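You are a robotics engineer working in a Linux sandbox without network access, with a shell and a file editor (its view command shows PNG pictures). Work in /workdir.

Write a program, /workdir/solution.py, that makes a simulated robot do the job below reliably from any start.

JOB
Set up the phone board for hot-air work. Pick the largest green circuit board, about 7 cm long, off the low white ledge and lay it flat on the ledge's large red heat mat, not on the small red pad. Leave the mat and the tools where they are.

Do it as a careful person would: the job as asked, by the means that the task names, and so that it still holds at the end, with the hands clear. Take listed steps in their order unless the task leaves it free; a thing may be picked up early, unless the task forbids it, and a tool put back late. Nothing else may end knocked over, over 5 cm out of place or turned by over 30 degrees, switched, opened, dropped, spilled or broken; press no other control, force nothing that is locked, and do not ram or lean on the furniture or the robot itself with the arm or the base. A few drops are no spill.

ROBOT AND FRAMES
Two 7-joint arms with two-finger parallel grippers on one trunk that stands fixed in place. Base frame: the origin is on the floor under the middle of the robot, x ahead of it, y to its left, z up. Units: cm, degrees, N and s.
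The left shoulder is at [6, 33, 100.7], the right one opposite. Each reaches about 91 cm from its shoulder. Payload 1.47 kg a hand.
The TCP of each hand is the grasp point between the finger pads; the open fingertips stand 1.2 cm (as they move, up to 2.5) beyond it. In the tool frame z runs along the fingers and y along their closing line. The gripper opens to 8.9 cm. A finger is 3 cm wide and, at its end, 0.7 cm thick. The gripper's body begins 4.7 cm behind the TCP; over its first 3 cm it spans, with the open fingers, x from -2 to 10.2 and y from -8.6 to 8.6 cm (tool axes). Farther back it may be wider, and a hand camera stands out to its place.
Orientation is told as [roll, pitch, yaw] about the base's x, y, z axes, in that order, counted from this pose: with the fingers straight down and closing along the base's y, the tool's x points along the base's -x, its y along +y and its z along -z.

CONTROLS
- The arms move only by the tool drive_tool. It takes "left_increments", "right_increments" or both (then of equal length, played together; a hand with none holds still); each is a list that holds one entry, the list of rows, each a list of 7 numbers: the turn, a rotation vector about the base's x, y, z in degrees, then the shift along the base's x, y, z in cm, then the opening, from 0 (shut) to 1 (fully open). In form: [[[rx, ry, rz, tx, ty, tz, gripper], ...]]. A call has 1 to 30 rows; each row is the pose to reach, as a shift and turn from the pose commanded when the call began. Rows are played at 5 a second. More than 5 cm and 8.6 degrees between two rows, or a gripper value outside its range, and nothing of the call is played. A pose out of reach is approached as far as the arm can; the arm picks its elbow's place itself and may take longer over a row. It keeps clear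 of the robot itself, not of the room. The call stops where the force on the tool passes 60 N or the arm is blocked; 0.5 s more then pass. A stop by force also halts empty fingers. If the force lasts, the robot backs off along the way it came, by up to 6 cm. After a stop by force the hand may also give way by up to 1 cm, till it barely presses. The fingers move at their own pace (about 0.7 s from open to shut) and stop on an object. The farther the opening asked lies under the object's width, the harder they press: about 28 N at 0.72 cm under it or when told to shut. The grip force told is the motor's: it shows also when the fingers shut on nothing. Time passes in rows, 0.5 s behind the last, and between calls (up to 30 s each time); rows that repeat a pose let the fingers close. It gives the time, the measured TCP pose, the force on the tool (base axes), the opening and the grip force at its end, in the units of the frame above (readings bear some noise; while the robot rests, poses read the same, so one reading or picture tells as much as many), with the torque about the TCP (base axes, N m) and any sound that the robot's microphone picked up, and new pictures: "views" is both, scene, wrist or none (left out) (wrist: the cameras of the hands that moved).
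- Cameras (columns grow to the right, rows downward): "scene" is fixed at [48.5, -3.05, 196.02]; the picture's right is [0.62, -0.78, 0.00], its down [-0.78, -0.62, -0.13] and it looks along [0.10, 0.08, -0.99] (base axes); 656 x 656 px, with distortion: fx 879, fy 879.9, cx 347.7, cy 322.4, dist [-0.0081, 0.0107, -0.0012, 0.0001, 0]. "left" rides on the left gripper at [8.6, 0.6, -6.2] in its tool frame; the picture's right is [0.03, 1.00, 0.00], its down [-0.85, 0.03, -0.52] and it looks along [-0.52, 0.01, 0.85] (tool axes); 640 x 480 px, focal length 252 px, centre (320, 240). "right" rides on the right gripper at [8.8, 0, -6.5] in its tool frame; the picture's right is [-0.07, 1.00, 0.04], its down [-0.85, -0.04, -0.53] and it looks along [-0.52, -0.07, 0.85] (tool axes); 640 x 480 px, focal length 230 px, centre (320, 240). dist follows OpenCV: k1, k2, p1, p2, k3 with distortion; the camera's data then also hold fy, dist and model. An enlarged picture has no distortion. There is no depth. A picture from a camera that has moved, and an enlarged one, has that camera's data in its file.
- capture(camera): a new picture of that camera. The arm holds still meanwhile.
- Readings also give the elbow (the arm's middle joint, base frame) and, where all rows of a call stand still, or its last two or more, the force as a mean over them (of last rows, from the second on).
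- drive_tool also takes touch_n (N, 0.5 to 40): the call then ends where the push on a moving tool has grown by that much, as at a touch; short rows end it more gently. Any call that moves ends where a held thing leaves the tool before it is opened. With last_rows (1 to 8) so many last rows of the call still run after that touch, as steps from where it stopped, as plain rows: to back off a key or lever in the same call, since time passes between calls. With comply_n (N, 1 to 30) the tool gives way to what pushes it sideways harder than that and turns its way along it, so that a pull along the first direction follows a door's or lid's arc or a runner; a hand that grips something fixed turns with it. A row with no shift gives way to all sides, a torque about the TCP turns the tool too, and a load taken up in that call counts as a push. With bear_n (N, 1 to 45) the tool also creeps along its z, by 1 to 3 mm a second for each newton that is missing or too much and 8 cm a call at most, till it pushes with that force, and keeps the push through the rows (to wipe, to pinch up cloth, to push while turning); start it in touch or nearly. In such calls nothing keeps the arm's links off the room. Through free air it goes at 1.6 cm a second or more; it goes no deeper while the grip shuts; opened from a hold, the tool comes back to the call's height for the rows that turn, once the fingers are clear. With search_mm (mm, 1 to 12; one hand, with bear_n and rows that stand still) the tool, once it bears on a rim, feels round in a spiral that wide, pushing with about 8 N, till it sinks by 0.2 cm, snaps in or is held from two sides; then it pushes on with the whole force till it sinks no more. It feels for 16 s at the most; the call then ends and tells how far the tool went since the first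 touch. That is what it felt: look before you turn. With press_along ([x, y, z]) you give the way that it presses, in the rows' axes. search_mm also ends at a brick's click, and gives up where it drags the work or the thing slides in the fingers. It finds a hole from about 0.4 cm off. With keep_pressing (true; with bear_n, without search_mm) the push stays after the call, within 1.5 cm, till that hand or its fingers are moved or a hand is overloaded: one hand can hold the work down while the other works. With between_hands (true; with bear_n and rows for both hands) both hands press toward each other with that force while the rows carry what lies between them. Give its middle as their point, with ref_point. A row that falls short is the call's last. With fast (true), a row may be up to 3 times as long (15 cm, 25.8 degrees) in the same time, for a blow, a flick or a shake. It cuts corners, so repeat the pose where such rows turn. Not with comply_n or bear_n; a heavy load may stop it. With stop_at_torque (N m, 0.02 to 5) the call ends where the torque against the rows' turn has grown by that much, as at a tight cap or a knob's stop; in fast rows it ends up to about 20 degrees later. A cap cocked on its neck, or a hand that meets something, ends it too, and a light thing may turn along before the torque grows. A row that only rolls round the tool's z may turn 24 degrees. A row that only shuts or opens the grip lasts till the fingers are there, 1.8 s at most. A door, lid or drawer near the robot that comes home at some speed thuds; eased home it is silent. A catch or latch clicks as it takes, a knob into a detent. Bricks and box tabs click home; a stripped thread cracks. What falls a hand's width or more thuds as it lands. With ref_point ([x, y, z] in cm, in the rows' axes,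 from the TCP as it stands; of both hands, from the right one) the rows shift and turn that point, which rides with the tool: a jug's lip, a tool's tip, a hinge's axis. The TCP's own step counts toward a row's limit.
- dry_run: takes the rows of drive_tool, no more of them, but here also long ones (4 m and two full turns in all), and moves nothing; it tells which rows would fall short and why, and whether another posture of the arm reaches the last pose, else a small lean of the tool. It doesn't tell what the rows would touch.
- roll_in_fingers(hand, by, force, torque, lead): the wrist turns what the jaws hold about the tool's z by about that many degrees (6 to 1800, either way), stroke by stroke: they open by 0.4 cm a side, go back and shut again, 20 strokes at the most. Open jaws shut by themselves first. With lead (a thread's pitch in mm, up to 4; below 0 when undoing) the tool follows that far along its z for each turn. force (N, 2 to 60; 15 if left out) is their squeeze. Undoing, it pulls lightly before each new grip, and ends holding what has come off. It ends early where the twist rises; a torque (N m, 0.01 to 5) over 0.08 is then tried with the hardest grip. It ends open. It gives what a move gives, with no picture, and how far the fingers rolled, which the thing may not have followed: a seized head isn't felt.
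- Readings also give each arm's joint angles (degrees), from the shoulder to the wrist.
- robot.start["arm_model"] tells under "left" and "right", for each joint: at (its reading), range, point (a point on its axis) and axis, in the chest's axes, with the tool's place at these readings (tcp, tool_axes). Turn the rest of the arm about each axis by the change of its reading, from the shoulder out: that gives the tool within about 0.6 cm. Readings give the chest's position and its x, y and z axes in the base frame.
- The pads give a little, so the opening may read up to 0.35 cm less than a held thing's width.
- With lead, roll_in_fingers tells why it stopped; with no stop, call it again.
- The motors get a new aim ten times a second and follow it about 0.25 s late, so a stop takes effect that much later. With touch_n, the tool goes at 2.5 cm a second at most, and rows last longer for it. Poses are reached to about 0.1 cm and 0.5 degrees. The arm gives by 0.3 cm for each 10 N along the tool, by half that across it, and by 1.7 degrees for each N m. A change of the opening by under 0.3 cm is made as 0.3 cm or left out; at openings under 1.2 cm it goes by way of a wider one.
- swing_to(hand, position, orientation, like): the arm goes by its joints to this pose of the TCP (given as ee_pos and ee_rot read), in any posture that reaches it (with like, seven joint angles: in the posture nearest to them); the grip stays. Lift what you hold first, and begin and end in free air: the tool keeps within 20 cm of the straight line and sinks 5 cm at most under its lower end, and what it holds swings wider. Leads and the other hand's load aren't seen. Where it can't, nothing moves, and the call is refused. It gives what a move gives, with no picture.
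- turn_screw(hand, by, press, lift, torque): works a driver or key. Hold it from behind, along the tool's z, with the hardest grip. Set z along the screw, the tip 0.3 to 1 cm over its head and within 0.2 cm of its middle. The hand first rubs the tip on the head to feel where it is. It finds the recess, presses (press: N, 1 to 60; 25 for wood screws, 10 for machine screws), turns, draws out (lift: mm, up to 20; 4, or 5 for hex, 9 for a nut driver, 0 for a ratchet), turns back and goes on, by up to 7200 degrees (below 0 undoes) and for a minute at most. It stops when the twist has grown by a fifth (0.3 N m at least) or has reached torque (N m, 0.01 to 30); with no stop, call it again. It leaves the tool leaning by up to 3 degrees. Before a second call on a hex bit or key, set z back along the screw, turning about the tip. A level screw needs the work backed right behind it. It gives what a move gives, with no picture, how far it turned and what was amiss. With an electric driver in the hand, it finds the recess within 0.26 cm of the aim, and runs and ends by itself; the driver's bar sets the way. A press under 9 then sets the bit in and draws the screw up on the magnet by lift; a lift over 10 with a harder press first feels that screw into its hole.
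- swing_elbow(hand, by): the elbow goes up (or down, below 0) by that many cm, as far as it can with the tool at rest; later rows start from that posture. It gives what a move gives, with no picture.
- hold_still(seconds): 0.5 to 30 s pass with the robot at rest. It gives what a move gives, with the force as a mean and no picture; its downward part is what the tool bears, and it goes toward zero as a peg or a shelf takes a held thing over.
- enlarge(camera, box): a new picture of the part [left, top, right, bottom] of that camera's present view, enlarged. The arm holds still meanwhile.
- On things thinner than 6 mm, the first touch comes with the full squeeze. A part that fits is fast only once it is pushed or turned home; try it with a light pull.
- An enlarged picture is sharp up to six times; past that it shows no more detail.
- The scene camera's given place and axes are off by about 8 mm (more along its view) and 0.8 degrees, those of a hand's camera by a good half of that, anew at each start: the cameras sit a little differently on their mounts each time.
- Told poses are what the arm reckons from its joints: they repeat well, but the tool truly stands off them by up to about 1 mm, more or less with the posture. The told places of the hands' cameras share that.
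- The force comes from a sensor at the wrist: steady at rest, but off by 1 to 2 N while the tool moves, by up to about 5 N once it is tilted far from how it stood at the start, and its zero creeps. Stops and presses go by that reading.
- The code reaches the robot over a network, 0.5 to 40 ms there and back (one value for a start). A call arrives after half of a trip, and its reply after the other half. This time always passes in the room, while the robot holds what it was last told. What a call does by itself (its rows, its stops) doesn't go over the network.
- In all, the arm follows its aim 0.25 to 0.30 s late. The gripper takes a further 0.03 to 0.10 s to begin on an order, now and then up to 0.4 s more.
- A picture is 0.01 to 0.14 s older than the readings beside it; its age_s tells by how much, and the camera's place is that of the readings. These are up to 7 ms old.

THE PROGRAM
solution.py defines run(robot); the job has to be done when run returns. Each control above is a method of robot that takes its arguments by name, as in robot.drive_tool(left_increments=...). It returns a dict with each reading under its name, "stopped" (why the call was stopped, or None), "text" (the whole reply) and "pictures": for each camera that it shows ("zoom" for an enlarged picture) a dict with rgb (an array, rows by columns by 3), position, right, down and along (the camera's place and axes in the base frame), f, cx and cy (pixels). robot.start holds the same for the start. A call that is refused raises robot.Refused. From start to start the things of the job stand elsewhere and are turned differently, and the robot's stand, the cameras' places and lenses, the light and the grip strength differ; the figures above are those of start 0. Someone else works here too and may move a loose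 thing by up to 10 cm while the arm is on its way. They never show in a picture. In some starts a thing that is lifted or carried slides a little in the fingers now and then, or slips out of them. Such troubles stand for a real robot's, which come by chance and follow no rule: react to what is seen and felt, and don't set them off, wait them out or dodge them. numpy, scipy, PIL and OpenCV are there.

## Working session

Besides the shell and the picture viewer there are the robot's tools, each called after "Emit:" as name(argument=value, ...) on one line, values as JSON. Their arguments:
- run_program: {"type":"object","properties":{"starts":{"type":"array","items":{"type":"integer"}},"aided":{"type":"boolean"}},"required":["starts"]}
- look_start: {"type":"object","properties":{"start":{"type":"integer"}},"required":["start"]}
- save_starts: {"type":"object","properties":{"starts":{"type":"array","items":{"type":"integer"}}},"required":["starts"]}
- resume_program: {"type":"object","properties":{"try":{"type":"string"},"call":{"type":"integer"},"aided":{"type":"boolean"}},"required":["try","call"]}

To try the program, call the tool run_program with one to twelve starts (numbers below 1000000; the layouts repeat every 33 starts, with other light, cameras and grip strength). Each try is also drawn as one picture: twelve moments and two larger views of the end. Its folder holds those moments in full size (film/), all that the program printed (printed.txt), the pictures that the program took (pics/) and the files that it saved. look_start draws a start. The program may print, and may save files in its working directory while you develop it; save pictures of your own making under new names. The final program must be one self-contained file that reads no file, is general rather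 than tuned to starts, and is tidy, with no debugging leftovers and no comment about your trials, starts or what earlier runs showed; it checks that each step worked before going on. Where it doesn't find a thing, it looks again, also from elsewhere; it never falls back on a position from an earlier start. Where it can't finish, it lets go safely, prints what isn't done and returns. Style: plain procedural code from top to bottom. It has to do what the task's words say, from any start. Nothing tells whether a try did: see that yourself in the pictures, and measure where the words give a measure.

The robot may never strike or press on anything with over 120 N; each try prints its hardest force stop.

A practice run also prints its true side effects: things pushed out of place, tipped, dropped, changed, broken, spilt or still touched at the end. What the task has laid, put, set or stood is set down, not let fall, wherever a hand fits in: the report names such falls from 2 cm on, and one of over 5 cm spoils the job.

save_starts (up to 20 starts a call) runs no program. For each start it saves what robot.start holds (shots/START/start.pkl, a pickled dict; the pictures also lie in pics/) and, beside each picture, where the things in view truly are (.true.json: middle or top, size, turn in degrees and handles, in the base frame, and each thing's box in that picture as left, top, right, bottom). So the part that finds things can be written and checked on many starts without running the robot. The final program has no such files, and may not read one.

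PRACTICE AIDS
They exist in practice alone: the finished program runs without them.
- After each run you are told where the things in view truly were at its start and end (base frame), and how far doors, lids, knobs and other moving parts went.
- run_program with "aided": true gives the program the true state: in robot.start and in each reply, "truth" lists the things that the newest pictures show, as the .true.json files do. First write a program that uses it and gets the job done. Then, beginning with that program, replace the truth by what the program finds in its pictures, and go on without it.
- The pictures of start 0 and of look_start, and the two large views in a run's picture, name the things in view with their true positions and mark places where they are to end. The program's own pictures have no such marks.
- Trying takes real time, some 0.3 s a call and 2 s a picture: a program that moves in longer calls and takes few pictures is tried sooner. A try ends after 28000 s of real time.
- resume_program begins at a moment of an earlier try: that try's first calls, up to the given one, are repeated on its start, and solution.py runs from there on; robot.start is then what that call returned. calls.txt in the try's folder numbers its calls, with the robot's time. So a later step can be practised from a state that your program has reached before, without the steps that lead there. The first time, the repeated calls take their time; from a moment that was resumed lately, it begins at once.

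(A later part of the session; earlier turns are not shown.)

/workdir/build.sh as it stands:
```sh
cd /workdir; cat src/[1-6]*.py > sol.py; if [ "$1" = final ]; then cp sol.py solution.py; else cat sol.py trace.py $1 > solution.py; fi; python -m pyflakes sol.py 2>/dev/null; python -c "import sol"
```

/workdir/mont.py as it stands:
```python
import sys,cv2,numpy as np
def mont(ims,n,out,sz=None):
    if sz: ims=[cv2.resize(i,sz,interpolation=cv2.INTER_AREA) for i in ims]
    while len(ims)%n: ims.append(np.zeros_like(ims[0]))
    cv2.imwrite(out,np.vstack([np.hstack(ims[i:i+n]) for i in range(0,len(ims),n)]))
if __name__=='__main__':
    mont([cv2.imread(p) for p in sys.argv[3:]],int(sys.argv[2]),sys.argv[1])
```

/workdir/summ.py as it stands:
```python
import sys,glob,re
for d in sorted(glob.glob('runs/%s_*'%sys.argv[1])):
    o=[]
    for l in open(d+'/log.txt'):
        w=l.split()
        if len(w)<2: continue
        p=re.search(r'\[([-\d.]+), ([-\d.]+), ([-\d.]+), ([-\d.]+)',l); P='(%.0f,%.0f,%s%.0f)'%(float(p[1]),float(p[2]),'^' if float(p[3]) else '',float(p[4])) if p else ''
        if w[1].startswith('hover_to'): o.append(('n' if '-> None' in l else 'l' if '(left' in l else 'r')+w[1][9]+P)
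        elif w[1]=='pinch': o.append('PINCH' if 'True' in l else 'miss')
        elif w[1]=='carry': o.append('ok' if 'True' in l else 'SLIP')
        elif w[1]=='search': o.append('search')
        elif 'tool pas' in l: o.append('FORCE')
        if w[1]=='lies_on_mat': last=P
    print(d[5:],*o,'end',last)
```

```bash
cd /workdir && cat runs/034_*/log.txt | cut -c1-220 | head -40; ls runs/034_*; cat dbg.py; cat ed.py
```

```text
 29.8 board_in  -> (0.58 [16.6, -32.0, 0.0, -178.5, 0.0, 0.0]) shot 0
 29.8 hover_to_pinch [16.6, -32.0, 0.0, -178.5, 0.0, 0.0] 4.00 left -> None 
 34.0 hover_to_slide [16.6, -32.0, 0.0, -178.5, 0.0, 0.0] -> (right [14.0, -31.9, 0.2, 0.0, 55.0, 0.0] [-6.8, 0.0, 0.0]) 
 34.0 board_in  -> (0.61 [17.9, -31.3, 0.0, -180.0, 0.0, 0.0]) shot 1
 34.0 hover_to_pinch [17.9, -31.3, 0.0, -180.0, 0.0, 0.0] 4.00 left -> None 
 34.0 hover_to_slide [17.9, -31.3, 0.0, -180.0, 0.0, 0.0] -> None 
 38.5 board_in  -> (0.64 [17.9, -31.1, 0.0, -178.5, 0.0, 0.0]) shot 2
 38.5 search -31.25 -> [17.9, -31.1, 0.0, -178.5, 0.0, 0.0] 
 38.5 hover_to_pinch [17.9, -31.1, 0.0, -178.5, 0.0, 0.0] 5.60 left -> None 
 38.5 hover_to_slide [17.9, -31.1, 0.0, -178.5, 0.0, 0.0] -> None 
 41.2 board_in  -> (0.64 [17.9, -31.1, 0.0, -178.5, 0.0, 0.0]) shot 3
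 41.2 search -31.10 -> [17.9, -31.1, 0.0, -178.5, 0.0, 0.0] 
 41.2 hover_to_pinch [17.9, -31.1, 0.0, -178.5, 0.0, 0.0] 4.00 right -> None 
 41.2 hover_to_slide [17.9, -31.1, 0.0, -178.5, 0.0, 0.0] -> None 
 43.9 board_in  -> (0.64 [17.9, -31.1, 0.0, -178.5, 0.0, 0.0]) shot 4
 43.9 search -31.10 -> [17.9, -31.1, 0.0, -178.5, 0.0, 0.0] 
 43.9 hover_to_slide [17.9, -31.1, 0.0, -178.5, 0.0, 0.0] -> None 
 46.6 board_in  -> (0.64 [17.9, -31.1, 0.0, -178.5, 0.0, 0.0]) shot 5
 46.6 search -31.10 -> [17.9, -31.1, 0.0, -178.5, 0.0, 0.0] 
 46.6 hover_to_pinch [17.9, -31.1, 0.0, -178.5, 0.0, 0.0] 4.00 right -> None 
 46.6 hover_to_slide [17.9, -31.1, 0.0, -178.5, 0.0, 0.0] -> None 
 49.4 board_in  -> (0.66 [17.9, -31.1, 0.0, -178.5, 0.0, 0.0]) shot 6
 49.4 search -31.10 -> [17.9, -31.1, 0.0, -178.5, 0.0, 0.0] 
 49.4 hover_to_pinch [17.9, -31.1, 0.0, -178.5, 0.0, 0.0] 5.60 right -> None 
 49.4 hover_to_slide [17.9, -31.1, 0.0, -178.5, 0.0, 0.0] -> None 
 52.1 board_in  -> (0.64 [17.9, -31.1, 0.0, -178.5, 0.0, 0.0]) shot 7
 52.1 search -31.10 -> [17.9, -31.1, 0.0, -178.5, 0.0, 0.0] 
 52.1 hover_to_pinch [17.9, -31.1, 0.0, -178.5, 0.0, 0.0] 4.00 right -> None 
 52.1 hover_to_slide [17.9, -31.1, 0.0, -178.5, 0.0, 0.0] -> None 
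 54.9 board_in  -> (0.65 [17.9, -31.1, 0.0, -178.5, 0.0, 0.0]) shot 8
 54.9 search -31.10 -> [17.9, -31.1, 0.0, -178.5, 0.0, 0.0] 
 54.9 hover_to_slide [17.9, -31.1, 0.0, -178.5, 0.0, 0.0] -> None 
 57.7 board_in  -> (0.63 [17.9, -31.1, 0.0, -178.5, 0.0, 0.0]) shot 9
 57.7 search -31.10 -> [17.9, -31.1, 0.0, -178.5, 0.0, 0.0] 
 57.7 hover_to_pinch [17.9, -31.1, 0.0, -178.5, 0.0, 0.0] 4.00 right -> None 
 57.7 hover_to_slide [17.9, -31.1, 0.0, -178.5, 0.0, 0.0] -> None 
calls.txt
data.pkl
film
film.png
log.txt
pics
printed.txt
solution.py
import pickle,sys
from sol import *
from mont import mont
def load(r):
    D=pickle.load(open(f'runs/{r}/data.pkl','rb')); [x.setdefault('solids',[x['tcp']+box_points(*b,2.)@x['axes'].T for b in x.get('boxes',[])]) for x in D['shots']]; return SimpleNamespace(**D['job']),D['shots']
if __name__=='__main__':
    ims=[]
    for a in sys.argv[1:]:
        r,i=a.split(':'); job,S=load(r); x=S[int(i)]
        sc,p=board_in(job,x); print(a,round(float(sc),2),p.round(1))
        im=x['rgb'][...,::-1].copy(); m=unhidden(dict(x,position=x['position']+x['axes']@job.offset[x['hand']]))
        cv2.drawContours(im,cv2.findContours(1-m,cv2.RETR_LIST,cv2.CHAIN_APPROX_NONE)[0],-1,(0,255,0),1)
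        n=np.arange(-9,9,.075); c,s=ledge_view(job,x,grid(p[0]+n,p[1]+n,.2))
        t=(c*(.3+.7*s[...,None]))[::-1,::-1,::-1].astype(np.uint8); d=cv2.cvtColor(np.uint8(255*darkness(c,s,.075)*~reddish(c,s))[::-1,::-1],cv2.COLOR_GRAY2BGR)
        ims.append(np.hstack([im,np.vstack([t,d])]))
    mont(ims,2,'m1.png')
def sub(f,a,b):
    f=[x for x in __import__('glob').glob('/workdir/src/%d_*.py'%f)][0] if isinstance(f,int) else f
    s=open(f).read(); assert s.count(a)==1,(f,a,s.count(a)); open(f,'w').write(s.replace(a,b))
```

```bash
cd /workdir && cp -r src src_bak35 && python - <<'E'
import glob,re
fs=sorted(glob.glob('src/[1-6]*.py'))
for i,f in enumerate(fs):
    s=open(f).read().strip('\n')
    s=re.sub(r'\n{4,}','\n\n\n',s)
    open(f,'w').write(s+('\n\n\n' if i<len(fs)-1 else '\n'))
E
sh build.sh; python -m pycodestyle --max-line-length=120 sol.py 2>&1 | head; awk 'length>120' sol.py; grep -n " $" sol.py | head
python - <<'E'
import ast,re
s=open('/workdir/sol.py').read(); t=ast.parse(s)
names=[n.name for n in t.body if isinstance(n,ast.FunctionDef)]+[x.id for n in t.body if isinstance(n,ast.Assign) for x in ast.walk(n.targets[0]) if isinstance(x,ast.Name)]
print([n for n in names if len(re.findall(r'\b'+n+r'\b',s))<2])
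for n in ast.walk(t):
    if isinstance(n,ast.FunctionDef):
        used={x.id for x in ast.walk(n) if isinstance(x,ast.Name) and isinstance(x.ctx,ast.Load)}
        st={x.id for x in ast.walk(n) if isinstance(x,ast.Name) and isinstance(x.ctx,ast.Store)}|{a.arg for a in n.args.args}
        if st-used-{'_'}: print(n.name,st-used)
print({a:len(re.findall(r'job\.'+a+r'\b',s)) for a in set(re.findall(r'job\.(\w+)',s))})
E
```

```text
python3.13: No module named pycodestyle
['run']
{'turn': 9, 'bench': 9, 'ends': 11, 'opening': 7, 'brow': 4, 'offset': 3, 'robot': 7, 'mat_room': 3, 'mat_middle': 3, 'origin': 7, 'overview': 5, 'face': 5, 'ground': 14, 'near_hand': 8, 'obstacles': 2, 'from_things': 6, 'from_red': 1, 'bare_room': 3, 'mat_depth': 5, 'read': 16}
```

Emit:
run_program(starts=[69,73,74,79,84,85,102,106,107,112,117,118])

```text
start 69: the program ran to its end; ended at 169 s after 97 calls; force stops 0; side effects: none; picture: runs/036_start69/film.png
truly, at the start (base frame, cm): donor board middle [48.9, -36.3, 73.3], turned -129.0 degrees; worn heat mat top [50.4, 10.3, 73.3], turned -110.0 degrees; blue port board middle [59.0, 4.0, 78.9], turned -39.0 degrees; SIM reader flex cable middle [59.4, 0.9, 79.0], turned 34.0 degrees; old toothbrush middle [50.2, 2.6, 74.0], turned -148.0 degrees; display label card middle [65.7, -2.0, 78.9], turned -27.0 degrees; red laminating pad middle [51.1, -12.8, 73.4], turned -74.0 degrees; black SIM tray middle [68.9, 1.1, 79.0], turned -8.0 degrees; camera bracket middle [67.0, 13.7, 79.1], turned -79.0 degrees; opened phone middle [54.8, -18.8, 79.0], turned -95.0 degrees; blue SIM tray middle [71.2, 3.8, 79.0], turned -18.0 degrees; precision screwdriver middle [43.0, -16.2, 74.0], turned -156.0 degrees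; white loudspeaker middle [72.1, 0.4, 79.0], turned -11.0 degrees; warmer power switch middle [58.8, -22.8, 83.8], turned to -0.0 degrees (shut 0.0, open 24.0); vibration motor middle [72.5, -1.2, 79.0], turned 6.0 degrees; used paper wipe middle [70.2, 16.9, 79.0], its own corners [[67.9, 19.9, 78.9], [69.5, 13.2, 78.9], [72.4, 13.9, 78.9], [70.8, 20.6, 78.9]], 100% lying open
truly, at the end (base frame, cm): donor board middle [49.2, 13.2, 73.5], turned 177.0 degrees; worn heat mat top [50.4, 10.3, 73.3], turned -110.0 degrees; old toothbrush middle [50.2, 2.6, 74.0], turned -148.0 degrees; blue port board middle [59.0, 4.0, 78.9], turned -39.0 degrees; SIM reader flex cable middle [59.4, 0.9, 79.0], turned 34.0 degrees; camera bracket middle [67.0, 13.7, 79.1], turned -79.0 degrees; buzzer module middle [65.2, 24.4, 79.2], turned -80.0 degrees; display label card middle [65.7, -2.0, 78.9], turned -27.0 degrees; phone back cover middle [59.0, -70.1, 80.0], turned -95.0 degrees; scratched circuit board middle [57.3, -63.0, 78.7], turned -116.0 degrees; red laminating pad middle [51.1, -12.8, 73.4], turned -74.0 degrees; keypad phone middle [59.0, -70.1, 79.2], turned -95.0 degrees; black SIM tray middle [68.9, 1.1, 79.0], turned -8.0 degrees; used paper wipe middle [70.2, 16.9, 79.0], its own corners [[67.9, 19.9, 78.9], [69.5, 13.2, 78.9], [72.4, 13.9, 78.9], [70.8, 20.6, 78.9]], 100% lying open; cracked screen middle [59.3, -78.1, 79.3], turned -95.0 degrees; headphone jack board middle [66.0, 27.7, 78.9], turned -44.0 degrees
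truly, parts that move: warmer power switch turns from 0 (shut) to 24 (open) degrees: -0 at the start, -0 to -0 on the way, -0 at the end; warmer dial turns from 0 (shut) to 270 (open) degrees: 0 at the start, 0 to 0 on the way, 0 at the end; charger power switch turns from 0 (shut) to 24 (open) degrees: -0 at the start, -0 to -0 on the way, -0 at the end
The board lies flat on the large red mat.

start 73: the program ran to its end; ended at 89 s after 44 calls; force stops 0; side effects: none; picture: runs/036_start73/film.png
truly, at the start (base frame, cm): donor board middle [66.7, 16.7, 73.7], turned -125.0 degrees; worn heat mat top [23.3, 65.1, 73.7], turned -33.0 degrees; SIM reader flex cable middle [40.0, 60.3, 79.4], turned 80.0 degrees; blue port board middle [37.4, 62.2, 79.3], turned 7.0 degrees; opened phone middle [50.7, 41.4, 79.4], turned -41.0 degrees; warmer power switch middle [56.5, 43.3, 84.2], turned to -0.0 degrees (shut 0.0, open 24.0); display label card middle [46.4, 62.8, 79.3], turned 19.0 degrees; red laminating pad middle [43.9, 44.9, 73.8], turned -28.0 degrees; old toothbrush middle [30.8, 63.3, 74.4], turned -70.0 degrees; precision screwdriver middle [40.8, 36.6, 74.4], turned -110.0 degrees; black SIM tray middle [46.4, 67.2, 79.4], turned 38.0 degrees; warmer dial middle [59.0, 39.6, 84.1], turned to 0.0 degrees (shut 0.0, open 270.0); clear wrapper film middle [49.1, 37.9, 73.7], its own corners [[44.5, 37.5, 74.2], [50.0, 33.3, 73.5], [53.8, 38.3, 73.5], [48.2, 42.4, 74.3]], 100% lying open; camera bracket middle [36.0, 74.6, 79.5], turned -33.0 degrees; blue SIM tray middle [46.0, 70.7, 79.4], turned 28.0 degrees; white loudspeaker middle [49.1, 69.0, 79.4], turned 35.0 degrees
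truly, at the end (base frame, cm): donor board middle [20.4, 64.6, 73.9], turned 161.0 degrees; worn heat mat top [23.3, 65.1, 73.7], turned -33.0 degrees; old toothbrush middle [30.8, 63.3, 74.4], turned -70.0 degrees; buzzer module middle [27.0, 80.8, 79.6], turned -34.0 degrees; headphone jack board middle [25.3, 83.6, 79.3], turned 2.0 degrees; blue port board middle [37.4, 62.2, 79.3], turned 7.0 degrees; camera bracket middle [36.0, 74.6, 79.5], turned -33.0 degrees; hot-air gun middle [11.5, 91.9, 86.9], turned 41.0 degrees; side key board middle [28.3, 85.4, 79.3], turned -16.0 degrees; SIM reader flex cable middle [40.0, 60.3, 79.4], turned 80.0 degrees; used paper wipe middle [35.9, 79.1, 79.4], its own corners [[32.1, 79.6, 79.3], [38.1, 76.1, 79.3], [39.6, 78.7, 79.3], [33.7, 82.2, 79.3]], 100% lying open; cracked screen glass middle [30.7, 85.3, 79.9], turned 51.0 degrees; steel connector bracket middle [34.0, 83.0, 79.4], turned 47.0 degrees; touch flex cable middle [33.0, 84.0, 79.3], turned 85.0 degrees; slim screwdriver middle [31.1, 86.0, 79.6], turned -5.0 degrees; copper foil tab middle [30.2, 87.5, 79.3], turned 59.0 degrees
truly, parts that move: warmer power switch turns from 0 (shut) to 24 (open) degrees: -0 at the start, -0 to -0 on the way, -0 at the end; warmer dial turns from 0 (shut) to 270 (open) degrees: 0 at the start, 0 to 0 on the way, 0 at the end; UV start key slides from 0 (shut) to 2 (open) mm: -0 at the start, -0 to -0 on the way, -0 at the end; charger power switch turns from 0 (shut) to 24 (open) degrees: -0 at the start, -0 to -0 on the way, -0 at the end
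The board lies flat on the large red mat.

start 74: the program ran to its end; ended at 113 s after 63 calls; force stops 0; side effects: none; picture: runs/036_start74/film.png
truly, at the start (base frame, cm): donor board middle [63.5, -26.8, 72.4], turned -103.0 degrees; worn heat mat top [58.6, 24.6, 72.4], turned -153.0 degrees; warmer dial middle [72.4, -14.8, 82.8], turned to 0.0 degrees (shut 0.0, open 270.0); UV start key middle [75.2, -41.7, 86.6], slid to -0.0 (shut 0.0, open 0.2); opened phone middle [67.7, -10.9, 78.1], turned -84.0 degrees; UV curing lamp middle [75.6, -37.9, 82.1], turned -89.0 degrees; warmer power switch middle [72.9, -10.3, 82.9], turned to -0.0 degrees (shut 0.0, open 24.0); clear wrapper film middle [63.7, -9.8, 72.4], its own corners [[59.9, -7.1, 72.9], [61.5, -13.9, 72.2], [67.5, -12.5, 72.2], [66.0, -5.7, 72.9]], 100% lying open; precision screwdriver middle [56.5, -5.4, 73.1], turned -150.0 degrees; old toothbrush middle [53.3, 19.0, 73.1], turned 170.0 degrees; scratched circuit board middle [72.4, -50.5, 77.8], turned -81.0 degrees; charger power switch middle [83.6, -23.6, 79.6], turned to -0.0 degrees (shut 0.0, open 24.0); blue port board middle [70.3, 16.4, 78.0], turned -33.0 degrees; red laminating pad middle [64.2, -1.0, 72.5], turned -68.0 degrees; SIM reader flex cable middle [71.1, 13.4, 78.1], turned 44.0 degrees; screen warmer middle [84.2, -9.4, 83.0], turned -89.0 degrees
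truly, at the end (base frame, cm): donor board middle [58.9, 24.8, 72.6], turned -179.0 degrees; worn heat mat top [58.7, 24.6, 72.4], turned -153.0 degrees; UV start key middle [75.2, -41.7, 86.6], slid to -0.0 (shut 0.0, open 0.2); scratched circuit board middle [72.4, -50.5, 77.8], turned -81.0 degrees; old toothbrush middle [53.4, 19.0, 73.1], turned 170.0 degrees; phone back cover middle [78.0, -57.3, 79.1], turned -89.0 degrees; keypad phone middle [78.0, -57.3, 78.3], turned -89.0 degrees; UV curing lamp middle [75.6, -37.9, 82.1], turned -89.0 degrees; phone's torch key middle [81.7, -59.8, 78.4], slid to -0.0 (shut 0.0, open 0.2); cracked screen middle [79.2, -65.3, 78.4], turned -89.0 degrees; cracked smartphone middle [79.2, -65.3, 78.0], turned -89.0 degrees; blue port board middle [70.3, 16.4, 78.0], turned -33.0 degrees; SIM reader flex cable middle [71.1, 13.4, 78.1], turned 44.0 degrees; new phone cell middle [87.2, -51.9, 78.0], turned -28.0 degrees; camera bracket middle [77.3, 26.8, 78.2], turned -73.0 degrees; buzzer module middle [74.4, 37.3, 78.2], turned -74.0 degrees
truly, parts that move: warmer dial turns from 0 (shut) to 270 (open) degrees: 0 at the start, 0 to 0 on the way, 0 at the end; UV start key slides from 0 (shut) to 2 (open) mm: -0 at the start, -0 to -0 on the way, -0 at the end; warmer power switch turns from 0 (shut) to 24 (open) degrees: -0 at the start, -0 to -0 on the way, -0 at the end; charger power switch turns from 0 (shut) to 24 (open) degrees: -0 at the start, -0 to -0 on the way, -0 at the end; phone's torch key slides from 0 (shut) to 2 (open) mm: -0 at the start, -0 to -0 on the way, -0 at the end
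The board lies flat on the large red mat.

start 79: the program ran to its end; ended at 88 s after 48 calls; force stops 0; side effects: none; picture: runs/036_start79/film.png
truly, at the start (base frame, cm): donor board middle [72.5, -31.3, 72.4], turned -174.0 degrees; worn heat mat top [71.4, 28.5, 72.4], turned 73.0 degrees; blue port board middle [79.1, 20.1, 78.0], turned -31.0 degrees; SIM reader flex cable middle [80.1, 17.0, 78.0], turned 43.0 degrees; precision screwdriver middle [66.2, -2.2, 73.1], turned -147.0 degrees; red laminating pad middle [73.7, 2.3, 72.5], turned -66.0 degrees; old toothbrush middle [71.1, 36.2, 73.1], turned 35.0 degrees; display label card middle [86.6, 15.0, 78.0], turned -19.0 degrees; opened phone middle [78.3, -3.1, 78.1], turned -87.0 degrees; camera bracket middle [85.7, 30.7, 78.2], turned -71.0 degrees; black SIM tray middle [89.3, 18.5, 78.1], turned 0.0 degrees; clear wrapper film middle [73.5, -6.3, 72.4], its own corners [[69.6, -3.8, 72.9], [71.5, -10.5, 72.2], [77.5, -8.9, 72.2], [75.6, -2.2, 73.0]], 100% lying open; warmer power switch middle [82.7, -6.5, 82.9], turned to -0.0 degrees (shut 0.0, open 24.0); blue SIM tray middle [91.2, 21.5, 78.1], turned -10.0 degrees; white loudspeaker middle [92.6, 18.3, 78.1], turned -3.0 degrees; buzzer module middle [82.4, 41.1, 78.3], turned -72.0 degrees
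truly, at the end (base frame, cm): donor board middle [68.2, 26.4, 72.6], turned -177.0 degrees; worn heat mat top [71.4, 28.5, 72.4], turned 73.0 degrees; old toothbrush middle [71.1, 36.2, 73.1], turned 35.0 degrees; blue port board middle [79.1, 20.1, 78.0], turned -31.0 degrees; SIM reader flex cable middle [80.1, 17.0, 78.0], turned 43.0 degrees; camera bracket middle [85.7, 30.7, 78.2], turned -71.0 degrees; buzzer module middle [82.4, 41.1, 78.3], turned -72.0 degrees; display label card middle [86.6, 15.0, 78.0], turned -19.0 degrees; headphone jack board middle [82.7, 44.4, 78.0], turned -36.0 degrees; scratched circuit board middle [83.8, -46.6, 77.8], turned -79.0 degrees; used paper wipe middle [88.3, 34.4, 78.1], its own corners [[85.6, 37.0, 78.0], [88.2, 30.6, 78.0], [91.0, 31.8, 78.0], [88.5, 38.2, 78.0]], 100% lying open; red laminating pad middle [73.7, 2.3, 72.5], turned -66.0 degrees; UV start key middle [86.2, -37.8, 86.7], slid to -0.0 (shut 0.0, open 0.2); black SIM tray middle [89.3, 18.5, 78.1], turned 0.0 degrees; precision screwdriver middle [66.2, -2.2, 73.1], turned -147.0 degrees; blue SIM tray middle [91.2, 21.5, 78.1], turned -10.0 degrees
truly, parts that move: warmer power switch turns from 0 (shut) to 24 (open) degrees: -0 at the start, -0 to -0 on the way, -0 at the end; warmer dial turns from 0 (shut) to 270 (open) degrees: 0 at the start, 0 to 0 on the way, 0 at the end; UV start key slides from 0 (shut) to 2 (open) mm: -0 at the start, -0 to -0 on the way, -0 at the end; charger power switch turns from 0 (shut) to 24 (open) degrees: -0 at the start, -0 to -0 on the way, -0 at the end
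The board lies flat on the large red mat.

start 84: the program ran to its end; ended at 130 s after 73 calls; force stops 0; side effects: none; picture: runs/036_start84/film.png
truly, at the start (base frame, cm): donor board middle [67.5, -31.9, 73.5], turned 154.0 degrees; worn heat mat top [61.3, 30.1, 73.6], turned -51.0 degrees; blue port board middle [69.2, 21.2, 79.2], turned -28.0 degrees; SIM reader flex cable middle [70.3, 18.2, 79.2], turned 45.0 degrees; old toothbrush middle [67.8, 26.0, 74.3], turned -89.0 degrees; display label card middle [77.0, 16.5, 79.2], turned -16.0 degrees; camera bracket middle [75.2, 32.2, 79.4], turned -68.0 degrees; black SIM tray middle [79.5, 20.2, 79.2], turned 3.0 degrees; warmer dial middle [74.1, -9.7, 83.9], turned to 0.0 degrees (shut 0.0, open 270.0); blue SIM tray middle [81.2, 23.3, 79.2], turned -7.0 degrees; UV start key middle [79.3, -36.2, 87.8], slid to -0.0 (shut 0.0, open 0.2); white loudspeaker middle [82.8, 20.2, 79.3], turned 0.0 degrees; used paper wipe middle [77.7, 36.0, 79.2], its own corners [[74.9, 38.5, 79.2], [77.8, 32.2, 79.2], [80.5, 33.5, 79.2], [77.7, 39.8, 79.2]], 100% lying open; vibration motor middle [83.5, 18.7, 79.3], turned 15.0 degrees; silicone repair mat middle [81.9, 30.4, 79.1], turned -84.0 degrees; UV curing lamp middle [79.4, -32.4, 83.2], turned -84.0 degrees
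truly, at the end (base frame, cm): donor board middle [73.1, -31.3, 73.5], turned 155.0 degrees; worn heat mat top [61.3, 30.1, 73.6], turned -51.0 degrees; buzzer module middle [71.4, 42.4, 79.4], turned -69.0 degrees; blue port board middle [69.2, 21.2, 79.2], turned -28.0 degrees; headphone jack board middle [71.6, 45.7, 79.2], turned -33.0 degrees; camera bracket middle [75.2, 32.2, 79.4], turned -68.0 degrees; SIM reader flex cable middle [70.3, 18.2, 79.2], turned 45.0 degrees; scratched circuit board middle [77.3, -45.2, 79.0], turned -76.0 degrees; UV start key middle [79.3, -36.2, 87.8], slid to -0.0 (shut 0.0, open 0.2); side key board middle [75.0, 45.5, 79.2], turned -51.0 degrees; used paper wipe middle [77.7, 36.0, 79.2], its own corners [[74.9, 38.5, 79.2], [77.8, 32.2, 79.2], [80.5, 33.5, 79.2], [77.7, 39.8, 79.2]], 100% lying open; hot-air gun middle [65.0, 60.4, 86.8], turned 6.0 degrees; cracked screen glass middle [76.9, 44.0, 79.7], turned 16.0 degrees; steel connector bracket middle [78.4, 40.2, 79.3], turned 12.0 degrees; touch flex cable middle [78.1, 41.6, 79.2], turned 50.0 degrees; UV curing lamp middle [79.4, -32.4, 83.2], turned -84.0 degrees
truly, parts that move: warmer dial turns from 0 (shut) to 270 (open) degrees: 0 at the start, 0 to 0 on the way, 0 at the end; UV start key slides from 0 (shut) to 2 (open) mm: -0 at the start, -0 to -0 on the way, -0 at the end; warmer power switch turns from 0 (shut) to 24 (open) degrees: -0 at the start, -0 to -0 on the way, -0 at the end; charger power switch turns from 0 (shut) to 24 (open) degrees: -0 at the start, -0 to -0 on the way, -0 at the end
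Not done: the board isn't laid on the mat, because neither hand gets at the board where it lies.

start 85: the program ran to its end; ended at 188 s after 109 calls; force stops 0; side effects: none; picture: runs/036_start85/film.png
truly, at the start (base frame, cm): donor board middle [57.5, -27.9, 72.5], turned -172.0 degrees; worn heat mat top [62.9, 21.2, 72.6], turned -154.0 degrees; old toothbrush middle [57.4, 15.7, 73.3], turned 169.0 degrees; warmer dial middle [74.4, -18.8, 83.0], turned to 0.0 degrees (shut 0.0, open 270.0); blue port board middle [75.3, 12.5, 78.2], turned -38.0 degrees; warmer power switch middle [75.3, -14.3, 83.1], turned to -0.0 degrees (shut 0.0, open 24.0); SIM reader flex cable middle [75.8, 9.4, 78.3], turned 38.0 degrees; UV curing lamp middle [75.4, -42.0, 82.3], turned -94.0 degrees; opened phone middle [71.4, -10.4, 78.3], turned -94.0 degrees; precision screwdriver middle [59.5, -7.9, 73.3], turned -155.0 degrees; clear wrapper film middle [66.3, -12.9, 72.6], its own corners [[62.7, -9.9, 73.1], [63.7, -16.8, 72.4], [69.8, -15.9, 72.4], [68.9, -9.1, 73.1]], 100% lying open; camera bracket middle [83.3, 22.2, 78.4], turned -78.0 degrees; buzzer module middle [81.4, 32.9, 78.4], turned -79.0 degrees; charger power switch middle [84.7, -28.6, 79.8], turned to -0.0 degrees (shut 0.0, open 24.0); red laminating pad middle [67.6, -4.0, 72.7], turned -73.0 degrees; display label card middle [82.1, 6.5, 78.2], turned -26.0 degrees
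truly, at the end (base frame, cm): donor board middle [63.4, 21.3, 72.8], turned -146.0 degrees; worn heat mat top [62.9, 21.2, 72.6], turned -154.0 degrees; old toothbrush middle [57.4, 15.7, 73.3], turned 169.0 degrees; blue port board middle [75.3, 12.5, 78.2], turned -38.0 degrees; SIM reader flex cable middle [75.8, 9.4, 78.3], turned 38.0 degrees; camera bracket middle [83.3, 22.2, 78.4], turned -78.0 degrees; UV curing lamp middle [75.4, -42.0, 82.3], turned -94.0 degrees; buzzer module middle [81.4, 32.9, 78.4], turned -79.0 degrees; headphone jack board middle [82.2, 36.2, 78.2], turned -43.0 degrees; display label card middle [82.1, 6.5, 78.2], turned -26.0 degrees; used paper wipe middle [86.4, 25.5, 78.3], its own corners [[84.1, 28.4, 78.2], [85.8, 21.8, 78.2], [88.7, 22.5, 78.2], [87.1, 29.2, 78.2]], 100% lying open; red laminating pad middle [67.3, -3.7, 72.7], turned -74.0 degrees; black SIM tray middle [85.2, 9.6, 78.2], turned -7.0 degrees; blue SIM tray middle [87.5, 12.3, 78.2], turned -17.0 degrees; cracked screen glass middle [87.2, 33.5, 78.8], turned 6.0 degrees; silicone repair mat middle [89.5, 19.2, 78.1], turned -94.0 degrees
truly, parts that move: warmer dial turns from 0 (shut) to 270 (open) degrees: 0 at the start, 0 to 0 on the way, 0 at the end; warmer power switch turns from 0 (shut) to 24 (open) degrees: -0 at the start, -0 to -0 on the way, -0 at the end; charger power switch turns from 0 (shut) to 24 (open) degrees: -0 at the start, -0 to -0 on the way, -0 at the end
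The board lies flat on the large red mat.

start 102: the program ran to its end; ended at 534 s after 322 calls; force stops 0; side effects: none; picture: runs/036_start102/film.png
truly, at the start (base frame, cm): donor board middle [48.9, -36.3, 73.3], turned -129.0 degrees; worn heat mat top [50.4, 10.3, 73.3], turned -110.0 degrees; warmer dial middle [57.9, -27.2, 83.7], turned to 0.0 degrees (shut 0.0, open 270.0); warmer power switch middle [58.8, -22.8, 83.8], turned to -0.0 degrees (shut 0.0, open 24.0); opened phone middle [54.8, -18.8, 79.0], turned -95.0 degrees; UV start key middle [57.8, -54.2, 87.6], slid to -0.0 (shut 0.0, open 0.2); blue port board middle [59.0, 4.0, 78.9], turned -39.0 degrees; UV curing lamp middle [58.6, -50.5, 83.0], turned -95.0 degrees; charger power switch middle [68.1, -37.1, 80.5], turned to -0.0 degrees (shut 0.0, open 24.0); SIM reader flex cable middle [59.4, 0.9, 79.0], turned 34.0 degrees; screen warmer middle [70.1, -23.0, 83.9], turned -95.0 degrees; clear wrapper film middle [49.7, -21.3, 73.3], its own corners [[46.2, -18.3, 73.8], [47.1, -25.1, 73.1], [53.2, -24.4, 73.1], [52.4, -17.5, 73.8]], 100% lying open; old toothbrush middle [50.2, 2.6, 74.0], turned -148.0 degrees; precision screwdriver middle [43.0, -16.2, 74.0], turned -156.0 degrees; camera bracket middle [67.0, 13.7, 79.1], turned -79.0 degrees; cell charger middle [73.6, -39.2, 80.6], turned -95.0 degrees
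truly, at the end (base frame, cm): donor board middle [49.0, 12.0, 73.5], turned 176.0 degrees; worn heat mat top [50.4, 10.3, 73.3], turned -110.0 degrees; phone back cover middle [59.0, -70.1, 80.0], turned -95.0 degrees; keypad phone middle [59.0, -70.1, 79.2], turned -95.0 degrees; phone's torch key middle [62.4, -72.9, 79.3], slid to -0.0 (shut 0.0, open 0.2); UV start key middle [57.8, -54.2, 87.6], slid to -0.0 (shut 0.0, open 0.2); scratched circuit board middle [57.3, -63.0, 78.7], turned -116.0 degrees; cracked screen middle [59.3, -78.1, 79.3], turned -95.0 degrees; cracked smartphone middle [59.3, -78.1, 78.9], turned -95.0 degrees; job sticker middle [63.3, -78.5, 79.5], turned -85.0 degrees; new phone cell middle [69.1, -65.0, 78.9], turned 31.0 degrees; old toothbrush middle [50.2, 2.6, 74.0], turned -148.0 degrees; UV curing lamp middle [58.6, -50.5, 83.0], turned -95.0 degrees; blue port board middle [59.0, 4.0, 78.9], turned -39.0 degrees; SIM reader flex cable middle [59.4, 0.9, 79.0], turned 34.0 degrees; camera bracket middle [67.0, 13.7, 79.1], turned -79.0 degrees
truly, parts that move: warmer dial turns from 0 (shut) to 270 (open) degrees: 0 at the start, 0 to 0 on the way, 0 at the end; warmer power switch turns from 0 (shut) to 24 (open) degrees: -0 at the start, -0 to -0 on the way, -0 at the end; UV start key slides from 0 (shut) to 2 (open) mm: -0 at the start, -0 to -0 on the way, -0 at the end; charger power switch turns from 0 (shut) to 24 (open) degrees: -0 at the start, -0 to -0 on the way, -0 at the end; phone's torch key slides from 0 (shut) to 2 (open) mm: -0 at the start, -0 to -0 on the way, -0 at the end
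The board lies flat on the large red mat.

start 106: the program ran to its end; ended at 169 s after 106 calls; force stops 0; side effects: none; picture: runs/036_start106/film.png
truly, at the start (base frame, cm): donor board middle [66.7, 16.7, 73.7], turned -125.0 degrees; worn heat mat top [23.3, 65.1, 73.7], turned -33.0 degrees; precision screwdriver middle [40.8, 36.6, 74.4], turned -110.0 degrees; opened phone middle [50.7, 41.4, 79.4], turned -41.0 degrees; SIM reader flex cable middle [40.0, 60.3, 79.4], turned 80.0 degrees; red laminating pad middle [43.9, 44.9, 73.8], turned -28.0 degrees; blue port board middle [37.4, 62.2, 79.3], turned 7.0 degrees; warmer power switch middle [56.5, 43.3, 84.2], turned to -0.0 degrees (shut 0.0, open 24.0); clear wrapper film middle [49.1, 37.9, 73.7], its own corners [[44.5, 37.5, 74.2], [50.0, 33.3, 73.5], [53.8, 38.3, 73.5], [48.2, 42.4, 74.3]], 100% lying open; warmer dial middle [59.0, 39.6, 84.1], turned to 0.0 degrees (shut 0.0, open 270.0); display label card middle [46.4, 62.8, 79.3], turned 19.0 degrees; old toothbrush middle [30.8, 63.3, 74.4], turned -70.0 degrees; black SIM tray middle [46.4, 67.2, 79.4], turned 38.0 degrees; screen warmer middle [64.6, 51.3, 84.3], turned -49.0 degrees; vibration motor middle [50.5, 68.2, 79.4], turned 50.0 degrees; white loudspeaker middle [49.1, 69.0, 79.4], turned 35.0 degrees
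truly, at the end (base frame, cm): donor board middle [71.5, 20.7, 73.7], turned -125.0 degrees; worn heat mat top [23.3, 65.1, 73.7], turned -33.0 degrees; screen protector pack middle [46.2, 75.8, 79.8], turned 6.0 degrees; silicone repair mat middle [42.5, 77.0, 79.2], turned -49.0 degrees; light sensor board middle [39.2, 74.3, 79.3], turned -19.0 degrees; camera bracket middle [36.0, 74.6, 79.5], turned -33.0 degrees; blue SIM tray middle [46.0, 70.7, 79.4], turned 28.0 degrees; used paper wipe middle [35.9, 79.1, 79.4], its own corners [[32.1, 79.6, 79.3], [38.1, 76.1, 79.3], [39.6, 78.7, 79.3], [33.7, 82.2, 79.3]], 100% lying open; charging board middle [49.4, 71.5, 79.3], turned -23.0 degrees; rubber band middle [50.8, 73.2, 79.4]; white loudspeaker middle [49.1, 69.0, 79.4], turned 35.0 degrees; black SIM tray middle [46.4, 67.2, 79.4], turned 38.0 degrees; power flex cable middle [51.8, 72.6, 79.3], turned -15.0 degrees; squeezed-out glue tube middle [49.5, 85.3, 79.7], turned -47.0 degrees; vibration motor middle [50.5, 68.2, 79.4], turned 50.0 degrees; speaker box middle [52.1, 68.2, 79.5], turned 62.0 degrees
truly, parts that move: warmer power switch turns from 0 (shut) to 24 (open) degrees: -0 at the start, -0 to -0 on the way, -0 at the end; warmer dial turns from 0 (shut) to 270 (open) degrees: 0 at the start, 0 to 0 on the way, 0 at the end; UV start key slides from 0 (shut) to 2 (open) mm: -0 at the start, -0 to -0 on the way, -0 at the end; charger power switch turns from 0 (shut) to 24 (open) degrees: -0 at the start, -0 to -0 on the way, -0 at the end
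Not done: the board isn't laid on the mat, because the board isn't to be seen on the ledge.

start 107: the program ran to its end; ended at 108 s after 58 calls; force stops 0; side effects: none; picture: runs/036_start107/film.png
truly, at the start (base frame, cm): donor board middle [63.5, -26.8, 72.4], turned -103.0 degrees; worn heat mat top [58.6, 24.6, 72.4], turned -153.0 degrees; warmer dial middle [72.4, -14.8, 82.8], turned to 0.0 degrees (shut 0.0, open 270.0); opened phone middle [67.7, -10.9, 78.1], turned -84.0 degrees; UV start key middle [75.2, -41.7, 86.6], slid to -0.0 (shut 0.0, open 0.2); warmer power switch middle [72.9, -10.3, 82.9], turned to -0.0 degrees (shut 0.0, open 24.0); UV curing lamp middle [75.6, -37.9, 82.1], turned -89.0 degrees; clear wrapper film middle [63.7, -9.8, 72.4], its own corners [[59.9, -7.1, 72.9], [61.5, -13.9, 72.2], [67.5, -12.5, 72.2], [66.0, -5.7, 72.9]], 100% lying open; charger power switch middle [83.6, -23.6, 79.6], turned to -0.0 degrees (shut 0.0, open 24.0); precision screwdriver middle [56.5, -5.4, 73.1], turned -150.0 degrees; old toothbrush middle [53.3, 19.0, 73.1], turned 170.0 degrees; scratched circuit board middle [72.4, -50.5, 77.8], turned -81.0 degrees; screen warmer middle [84.2, -9.4, 83.0], turned -89.0 degrees; cell charger middle [89.3, -25.1, 79.7], turned -89.0 degrees; red laminating pad middle [64.2, -1.0, 72.5], turned -68.0 degrees; blue port board middle [70.3, 16.4, 78.0], turned -33.0 degrees
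truly, at the end (base frame, cm): donor board middle [58.9, 24.7, 72.6], turned -180.0 degrees; worn heat mat top [58.7, 24.6, 72.4], turned -153.0 degrees; UV start key middle [75.2, -41.7, 86.6], slid to -0.0 (shut 0.0, open 0.2); scratched circuit board middle [72.4, -50.5, 77.8], turned -81.0 degrees; old toothbrush middle [53.3, 19.0, 73.1], turned 170.0 degrees; phone back cover middle [78.0, -57.3, 79.1], turned -89.0 degrees; UV curing lamp middle [75.6, -37.9, 82.1], turned -89.0 degrees; cracked screen middle [79.2, -65.3, 78.4], turned -89.0 degrees; cracked smartphone middle [79.2, -65.3, 78.0], turned -89.0 degrees; blue port board middle [70.3, 16.4, 78.0], turned -33.0 degrees; job sticker middle [83.2, -65.2, 78.6], turned -79.0 degrees; SIM reader flex cable middle [71.1, 13.4, 78.1], turned 44.0 degrees; new phone cell middle [87.2, -51.9, 78.0], turned -28.0 degrees; camera bracket middle [77.3, 26.8, 78.2], turned -73.0 degrees; used paper wipe middle [80.1, 30.3, 78.1], its own corners [[77.5, 33.1, 78.0], [79.8, 26.6, 78.0], [82.7, 27.6, 78.0], [80.4, 34.1, 78.0]], 100% lying open; display label card middle [77.6, 11.0, 78.0], turned -21.0 degrees
truly, parts that move: warmer dial turns from 0 (shut) to 270 (open) degrees: 0 at the start, 0 to 0 on the way, 0 at the end; UV start key slides from 0 (shut) to 2 (open) mm: -0 at the start, -0 to -0 on the way, -0 at the end; warmer power switch turns from 0 (shut) to 24 (open) degrees: -0 at the start, -0 to -0 on the way, -0 at the end; charger power switch turns from 0 (shut) to 24 (open) degrees: -0 at the start, -0 to -0 on the way, -0 at the end; tweezer leg turns from 0 (shut) to 6 (open) degrees: -0 at the start, -0 to -0 on the way, -0 at the end
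The board lies flat on the large red mat.

start 112: the program ran to its end; ended at 85 s after 46 calls; force stops 0; side effects: none; picture: runs/036_start112/film.png
truly, at the start (base frame, cm): donor board middle [72.5, -31.3, 72.4], turned -174.0 degrees; worn heat mat top [71.4, 28.5, 72.4], turned 73.0 degrees; precision screwdriver middle [66.2, -2.2, 73.1], turned -147.0 degrees; blue port board middle [79.1, 20.1, 78.0], turned -31.0 degrees; SIM reader flex cable middle [80.1, 17.0, 78.0], turned 43.0 degrees; old toothbrush middle [71.1, 36.2, 73.1], turned 35.0 degrees; red laminating pad middle [73.7, 2.3, 72.5], turned -66.0 degrees
truly, at the end (base frame, cm): donor board middle [67.5, 26.5, 72.6], turned -176.0 degrees; worn heat mat top [71.4, 28.5, 72.4], turned 73.0 degrees; old toothbrush middle [71.1, 36.2, 73.1], turned 35.0 degrees; blue port board middle [79.1, 20.1, 78.0], turned -31.0 degrees; SIM reader flex cable middle [80.1, 17.0, 78.0], turned 43.0 degrees; camera bracket middle [85.7, 30.7, 78.2], turned -71.0 degrees; buzzer module middle [82.4, 41.1, 78.3], turned -72.0 degrees; display label card middle [86.6, 15.0, 78.0], turned -19.0 degrees; headphone jack board middle [82.7, 44.4, 78.0], turned -36.0 degrees; used paper wipe middle [88.3, 34.4, 78.1], its own corners [[85.6, 37.0, 78.0], [88.2, 30.6, 78.0], [91.0, 31.8, 78.0], [88.5, 38.2, 78.0]], 100% lying open; red laminating pad middle [73.7, 2.3, 72.5], turned -66.0 degrees; black SIM tray middle [89.3, 18.5, 78.1], turned 0.0 degrees; precision screwdriver middle [66.2, -2.2, 73.1], turned -147.0 degrees; blue SIM tray middle [91.2, 21.5, 78.1], turned -10.0 degrees; steel connector bracket middle [89.2, 38.6, 78.1], turned 9.0 degrees; side key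 board middle [86.1, 44.0, 78.0], turned -54.0 degrees
truly, parts that move: warmer power switch turns from 0 (shut) to 24 (open) degrees: -0 at the start, -0 to -0 on the way, -0 at the end; warmer dial turns from 0 (shut) to 270 (open) degrees: 0 at the start, 0 to 0 on the way, 0 at the end; UV start key slides from 0 (shut) to 2 (open) mm: -0 at the start, -0 to -0 on the way, -0 at the end; charger power switch turns from 0 (shut) to 24 (open) degrees: -0 at the start, -0 to -0 on the way, -0 at the end
The board lies flat on the large red mat.

start 117: the program ran to its end; ended at 381 s after 219 calls; force stops 0; side effects: none; picture: runs/036_start117/film.png
truly, at the start (base frame, cm): donor board middle [67.5, -31.9, 73.5], turned 154.0 degrees; worn heat mat top [61.3, 30.1, 73.6], turned -51.0 degrees; blue port board middle [69.2, 21.2, 79.2], turned -28.0 degrees; SIM reader flex cable middle [70.3, 18.2, 79.2], turned 45.0 degrees; old toothbrush middle [67.8, 26.0, 74.3], turned -89.0 degrees; precision screwdriver middle [57.5, -1.7, 74.2], turned -144.0 degrees; cracked screen middle [85.4, -59.4, 79.6], turned -84.0 degrees; red laminating pad middle [64.8, 3.2, 73.6], turned -63.0 degrees; cracked smartphone middle [85.4, -59.4, 79.1], turned -84.0 degrees; camera bracket middle [75.2, 32.2, 79.4], turned -68.0 degrees; display label card middle [77.0, 16.5, 79.2], turned -16.0 degrees; opened phone middle [69.6, -2.0, 79.3], turned -84.0 degrees; phone back cover middle [83.5, -51.5, 80.3], turned -84.0 degrees; buzzer module middle [71.4, 42.4, 79.4], turned -69.0 degrees; scratched circuit board middle [77.3, -45.2, 79.0], turned -76.0 degrees; keypad phone middle [83.5, -51.5, 79.5], turned -84.0 degrees
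truly, at the end (base frame, cm): donor board middle [73.5, -27.6, 73.5], turned 159.0 degrees; worn heat mat top [61.3, 30.1, 73.6], turned -51.0 degrees; precision screwdriver middle [57.5, -1.7, 74.2], turned -144.0 degrees; UV start key middle [79.3, -36.2, 87.8], slid to -0.0 (shut 0.0, open 0.2); clear wrapper film middle [65.0, -5.4, 73.6], its own corners [[61.0, -3.1, 74.0], [63.2, -9.7, 73.4], [69.1, -7.8, 73.4], [66.9, -1.2, 74.1]], 100% lying open; scratched circuit board middle [77.3, -45.2, 79.0], turned -76.0 degrees; red laminating pad middle [64.8, 3.2, 73.6], turned -63.0 degrees; opened phone middle [69.6, -2.0, 79.3], turned -84.0 degrees; phone back cover middle [83.5, -51.5, 80.3], turned -84.0 degrees; new phone cell middle [82.8, -42.8, 79.1], turned 6.0 degrees; UV curing lamp middle [79.4, -32.4, 83.2], turned -84.0 degrees; keypad phone middle [83.5, -51.5, 79.5], turned -84.0 degrees; warmer dial middle [74.1, -9.7, 83.9], turned to 0.0 degrees (shut 0.0, open 270.0); warmer power switch middle [74.2, -5.2, 84.0], turned to -0.0 degrees (shut 0.0, open 24.0); cracked screen middle [85.4, -59.4, 79.6], turned -84.0 degrees; cracked smartphone middle [85.4, -59.4, 79.1], turned -84.0 degrees
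truly, parts that move: warmer power switch turns from 0 (shut) to 24 (open) degrees: -0 at the start, -0 to -0 on the way, -0 at the end; tweezer leg turns from 0 (shut) to 6 (open) degrees: -0 at the start, -0 to -0 on the way, -0 at the end; warmer dial turns from 0 (shut) to 270 (open) degrees: 0 at the start, 0 to 0 on the way, 0 at the end; UV start key slides from 0 (shut) to 2 (open) mm: -0 at the start, -0 to -0 on the way, -0 at the end; charger power switch turns from 0 (shut) to 24 (open) degrees: -0 at the start, -0 to -0 on the way, -0 at the end
Not done: the board isn't laid on the mat, because neither hand gets at the board where it lies.

start 118: the program ran to its end; ended at 355 s after 205 calls; force stops 0; side effects: none; picture: runs/036_start118/film.png
truly, at the start (base frame, cm): donor board middle [57.6, -27.9, 72.5], turned -172.0 degrees; worn heat mat top [62.9, 21.2, 72.6], turned -154.0 degrees; old toothbrush middle [57.4, 15.7, 73.3], turned 169.0 degrees; blue port board middle [75.3, 12.5, 78.2], turned -38.0 degrees; SIM reader flex cable middle [75.8, 9.4, 78.3], turned 38.0 degrees; camera bracket middle [83.2, 22.2, 78.4], turned -78.0 degrees; buzzer module middle [81.4, 33.0, 78.4], turned -79.0 degrees; display label card middle [82.1, 6.5, 78.2], turned -26.0 degrees; used paper wipe middle [86.4, 25.5, 78.3], its own corners [[84.1, 28.5, 78.2], [85.8, 21.8, 78.2], [88.7, 22.5, 78.2], [87.0, 29.2, 78.2]], 100% lying open; headphone jack board middle [82.2, 36.2, 78.2], turned -43.0 degrees; black SIM tray middle [85.2, 9.6, 78.2], turned -7.0 degrees; red laminating pad middle [67.6, -4.0, 72.7], turned -73.0 degrees; blue SIM tray middle [87.5, 12.3, 78.2], turned -17.0 degrees; steel connector bracket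 middle [87.8, 29.5, 78.3], turned 2.0 degrees; precision screwdriver middle [59.5, -7.8, 73.3], turned -155.0 degrees; side key board middle [85.5, 35.3, 78.2], turned -61.0 degrees
truly, at the end (base frame, cm): donor board middle [68.2, 22.2, 72.8], turned -149.0 degrees; worn heat mat top [62.4, 21.2, 72.6], turned -154.0 degrees; old toothbrush middle [57.0, 15.7, 73.3], turned 169.0 degrees; blue port board middle [75.3, 12.5, 78.2], turned -38.0 degrees; SIM reader flex cable middle [75.8, 9.4, 78.3], turned 38.0 degrees; scratched circuit board middle [69.9, -54.3, 78.0], turned -101.0 degrees; UV start key middle [74.6, -45.7, 86.8], slid to -0.0 (shut 0.0, open 0.2); buzzer module middle [81.4, 33.0, 78.4], turned -79.0 degrees; camera bracket middle [83.2, 22.2, 78.4], turned -78.0 degrees; headphone jack board middle [82.2, 36.2, 78.2], turned -43.0 degrees; used paper wipe middle [86.4, 25.5, 78.3], its own corners [[84.1, 28.5, 78.2], [85.8, 21.8, 78.2], [88.7, 22.5, 78.2], [87.0, 29.2, 78.2]], 100% lying open; display label card middle [82.1, 6.5, 78.2], turned -26.0 degrees; side key board middle [85.5, 35.3, 78.2], turned -61.0 degrees; UV curing lamp middle [75.4, -42.0, 82.3], turned -94.0 degrees; phone back cover middle [76.0, -61.6, 79.3], turned -94.0 degrees; steel connector bracket middle [87.8, 29.5, 78.3], turned 2.0 degrees
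truly, parts that move: warmer power switch turns from 0 (shut) to 24 (open) degrees: -0 at the start, -0 to -0 on the way, -0 at the end; warmer dial turns from 0 (shut) to 270 (open) degrees: 0 at the start, 0 to 0 on the way, 0 at the end; UV start key slides from 0 (shut) to 2 (open) mm: -0 at the start, -0 to -0 on the way, -0 at the end; charger power switch turns from 0 (shut) to 24 (open) degrees: -0 at the start, -0 to -0 on the way, -0 at the end
The board lies flat on the large red mat.
```

```bash
cd /workdir && python summ.py 036
```

```text
036_start102 np(14,-31,-126) rs(14,-31,-126) np(13,-38,-123) rs(13,-38,-123) np(13,-41,-126) rs(13,-41,-126) np(13,-41,-126) rs(13,-41,-126) np(13,-41,-126) rs(13,-41,-126) rs(13,-41,-126) np(13,-41,-126) rs(13,-41,-126) np(12,-41,-126) rs(12,-41,-126) np(12,-41,-126) rs(12,-41,-126) rs(12,-41,-126) np(12,-41,-126) rs(12,-41,-126) np(12,-41,-126) rs(12,-41,-126) np(12,-41,-126) rs(12,-41,-126) rs(12,-41,-126) np(12,-41,-126) rs(12,-41,-126) np(12,-41,-126) rs(12,-41,-126) np(12,-41,-126) rs(12,-41,-126) rs(12,-41,-126) np(12,-41,-126) rs(12,-41,-126) np(12,-41,-126) rs(12,-41,-126) np(12,-41,-126) rs(12,-41,-126) rs(12,-41,-126) np(12,-41,-126) rs(12,-41,-126) np(12,-41,-126) rs(12,-41,-126) np(12,-41,-126) rs(12,-41,-126) rs(12,-41,-126) np(12,-41,-126) rs(12,-41,-126) np(12,-41,-126) rs(12,-41,-126) rp(12,-41,-126) PINCH SLIP rp(10,-41,-127) PINCH SLIP rp(6,-40,-132) PINCH SLIP lp(6,-32,130) PINCH SLIP lp(6,-26,137) PINCH ok end (10,17,-178)
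036_start106 np(13,-30,-166) ls(13,-30,-166) search np(19,-30,-170) ns(19,-30,-170) end (10,17,-178)
036_start107 np(13,-27,-104) rs(13,-27,-104) lp(7,-23,-10) rp(8,-24,-104) PINCH ok lp(7,-17,180) PINCH ok end (9,24,-180)
036_start112 rp(11,-34,-178) PINCH SLIP lp(6,-23,164) PINCH ok end (9,23,-180)
036_start117 np(14,-38,147) rs(14,-38,147) search np(20,-35,152) ns(20,-35,152) search np(20,-35,152) ns(20,-35,152) search np(20,-35,152) ns(20,-35,152) search ns(20,-35,153) search np(20,-35,152) ns(20,-35,152) search np(20,-35,152) ns(20,-35,152) search np(20,-35,152) ns(20,-35,152) search ns(20,-35,152) search np(20,-35,152) ns(20,-35,152) end (9,23,-180)
036_start118 rp(6,-23,-168) PINCH ok lp(7,-12,170) PINCH ok lp(9,26,^-148) np(16,28,-144) ls(16,28,-144) np(16,28,-144) ls(16,28,-144) np(16,28,-145) ls(16,28,-145) ls(16,28,-144) np(16,28,-144) ls(16,28,-144) np(15,28,-144) ls(15,28,-144) np(15,28,-147) ls(15,28,-147) ls(15,28,-144) np(15,28,-142) ls(15,28,-142) np(15,28,-145) ls(15,28,-145) np(14,28,-145) ls(14,28,-145) ls(14,28,-145) np(13,28,-145) ls(13,28,-145) np(13,28,-145) ls(13,28,-145) np(13,28,-145) ls(13,28,-145) ls(13,28,-146) end (13,28,-146)
036_start69 np(14,-31,-126) rs(14,-31,-126) rp(11,-32,-126) PINCH SLIP rp(11,-31,-128) PINCH SLIP rp(9,-31,176) PINCH ok lp(7,-29,100) PINCH SLIP lp(6,-29,98) PINCH ok end (10,18,-178)
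036_start73 np(13,-30,-166) ls(13,-30,-166) lp(10,-30,-170) PINCH ok end (9,36,118)
036_start74 np(13,-27,-104) rs(13,-27,-104) np(12,-33,-106) rs(12,-33,-106) np(12,-34,-105) rs(12,-34,-105) rp(9,-34,-105) PINCH ok lp(7,-17,180) PINCH ok end (9,25,-180)
036_start79 rp(11,-35,-177) PINCH ok lp(7,-14,150) PINCH ok end (10,23,178)
036_start84 np(13,-39,147) rs(13,-39,147) np(19,-39,147) ns(19,-39,147) search np(18,-39,148) ns(18,-39,148) search np(18,-39,148) ns(18,-39,148) search ns(18,-39,148) search np(18,-39,148) ns(18,-39,148) search np(18,-39,148) ns(18,-39,148) search np(18,-39,148) ns(18,-39,148) search ns(18,-39,148) search np(18,-39,148) ns(18,-39,148) end (10,23,178)
036_start85 rp(6,-23,-170) PINCH SLIP lp(6,-12,-176) PINCH SLIP lp(6,-11,-170) PINCH SLIP rp(6,-11,-174) PINCH ok lp(6,-12,180) PINCH SLIP np(6,1,-156) ns(6,1,-156) search lp(6,1,^-157) PINCH ok end (8,26,-141)
```

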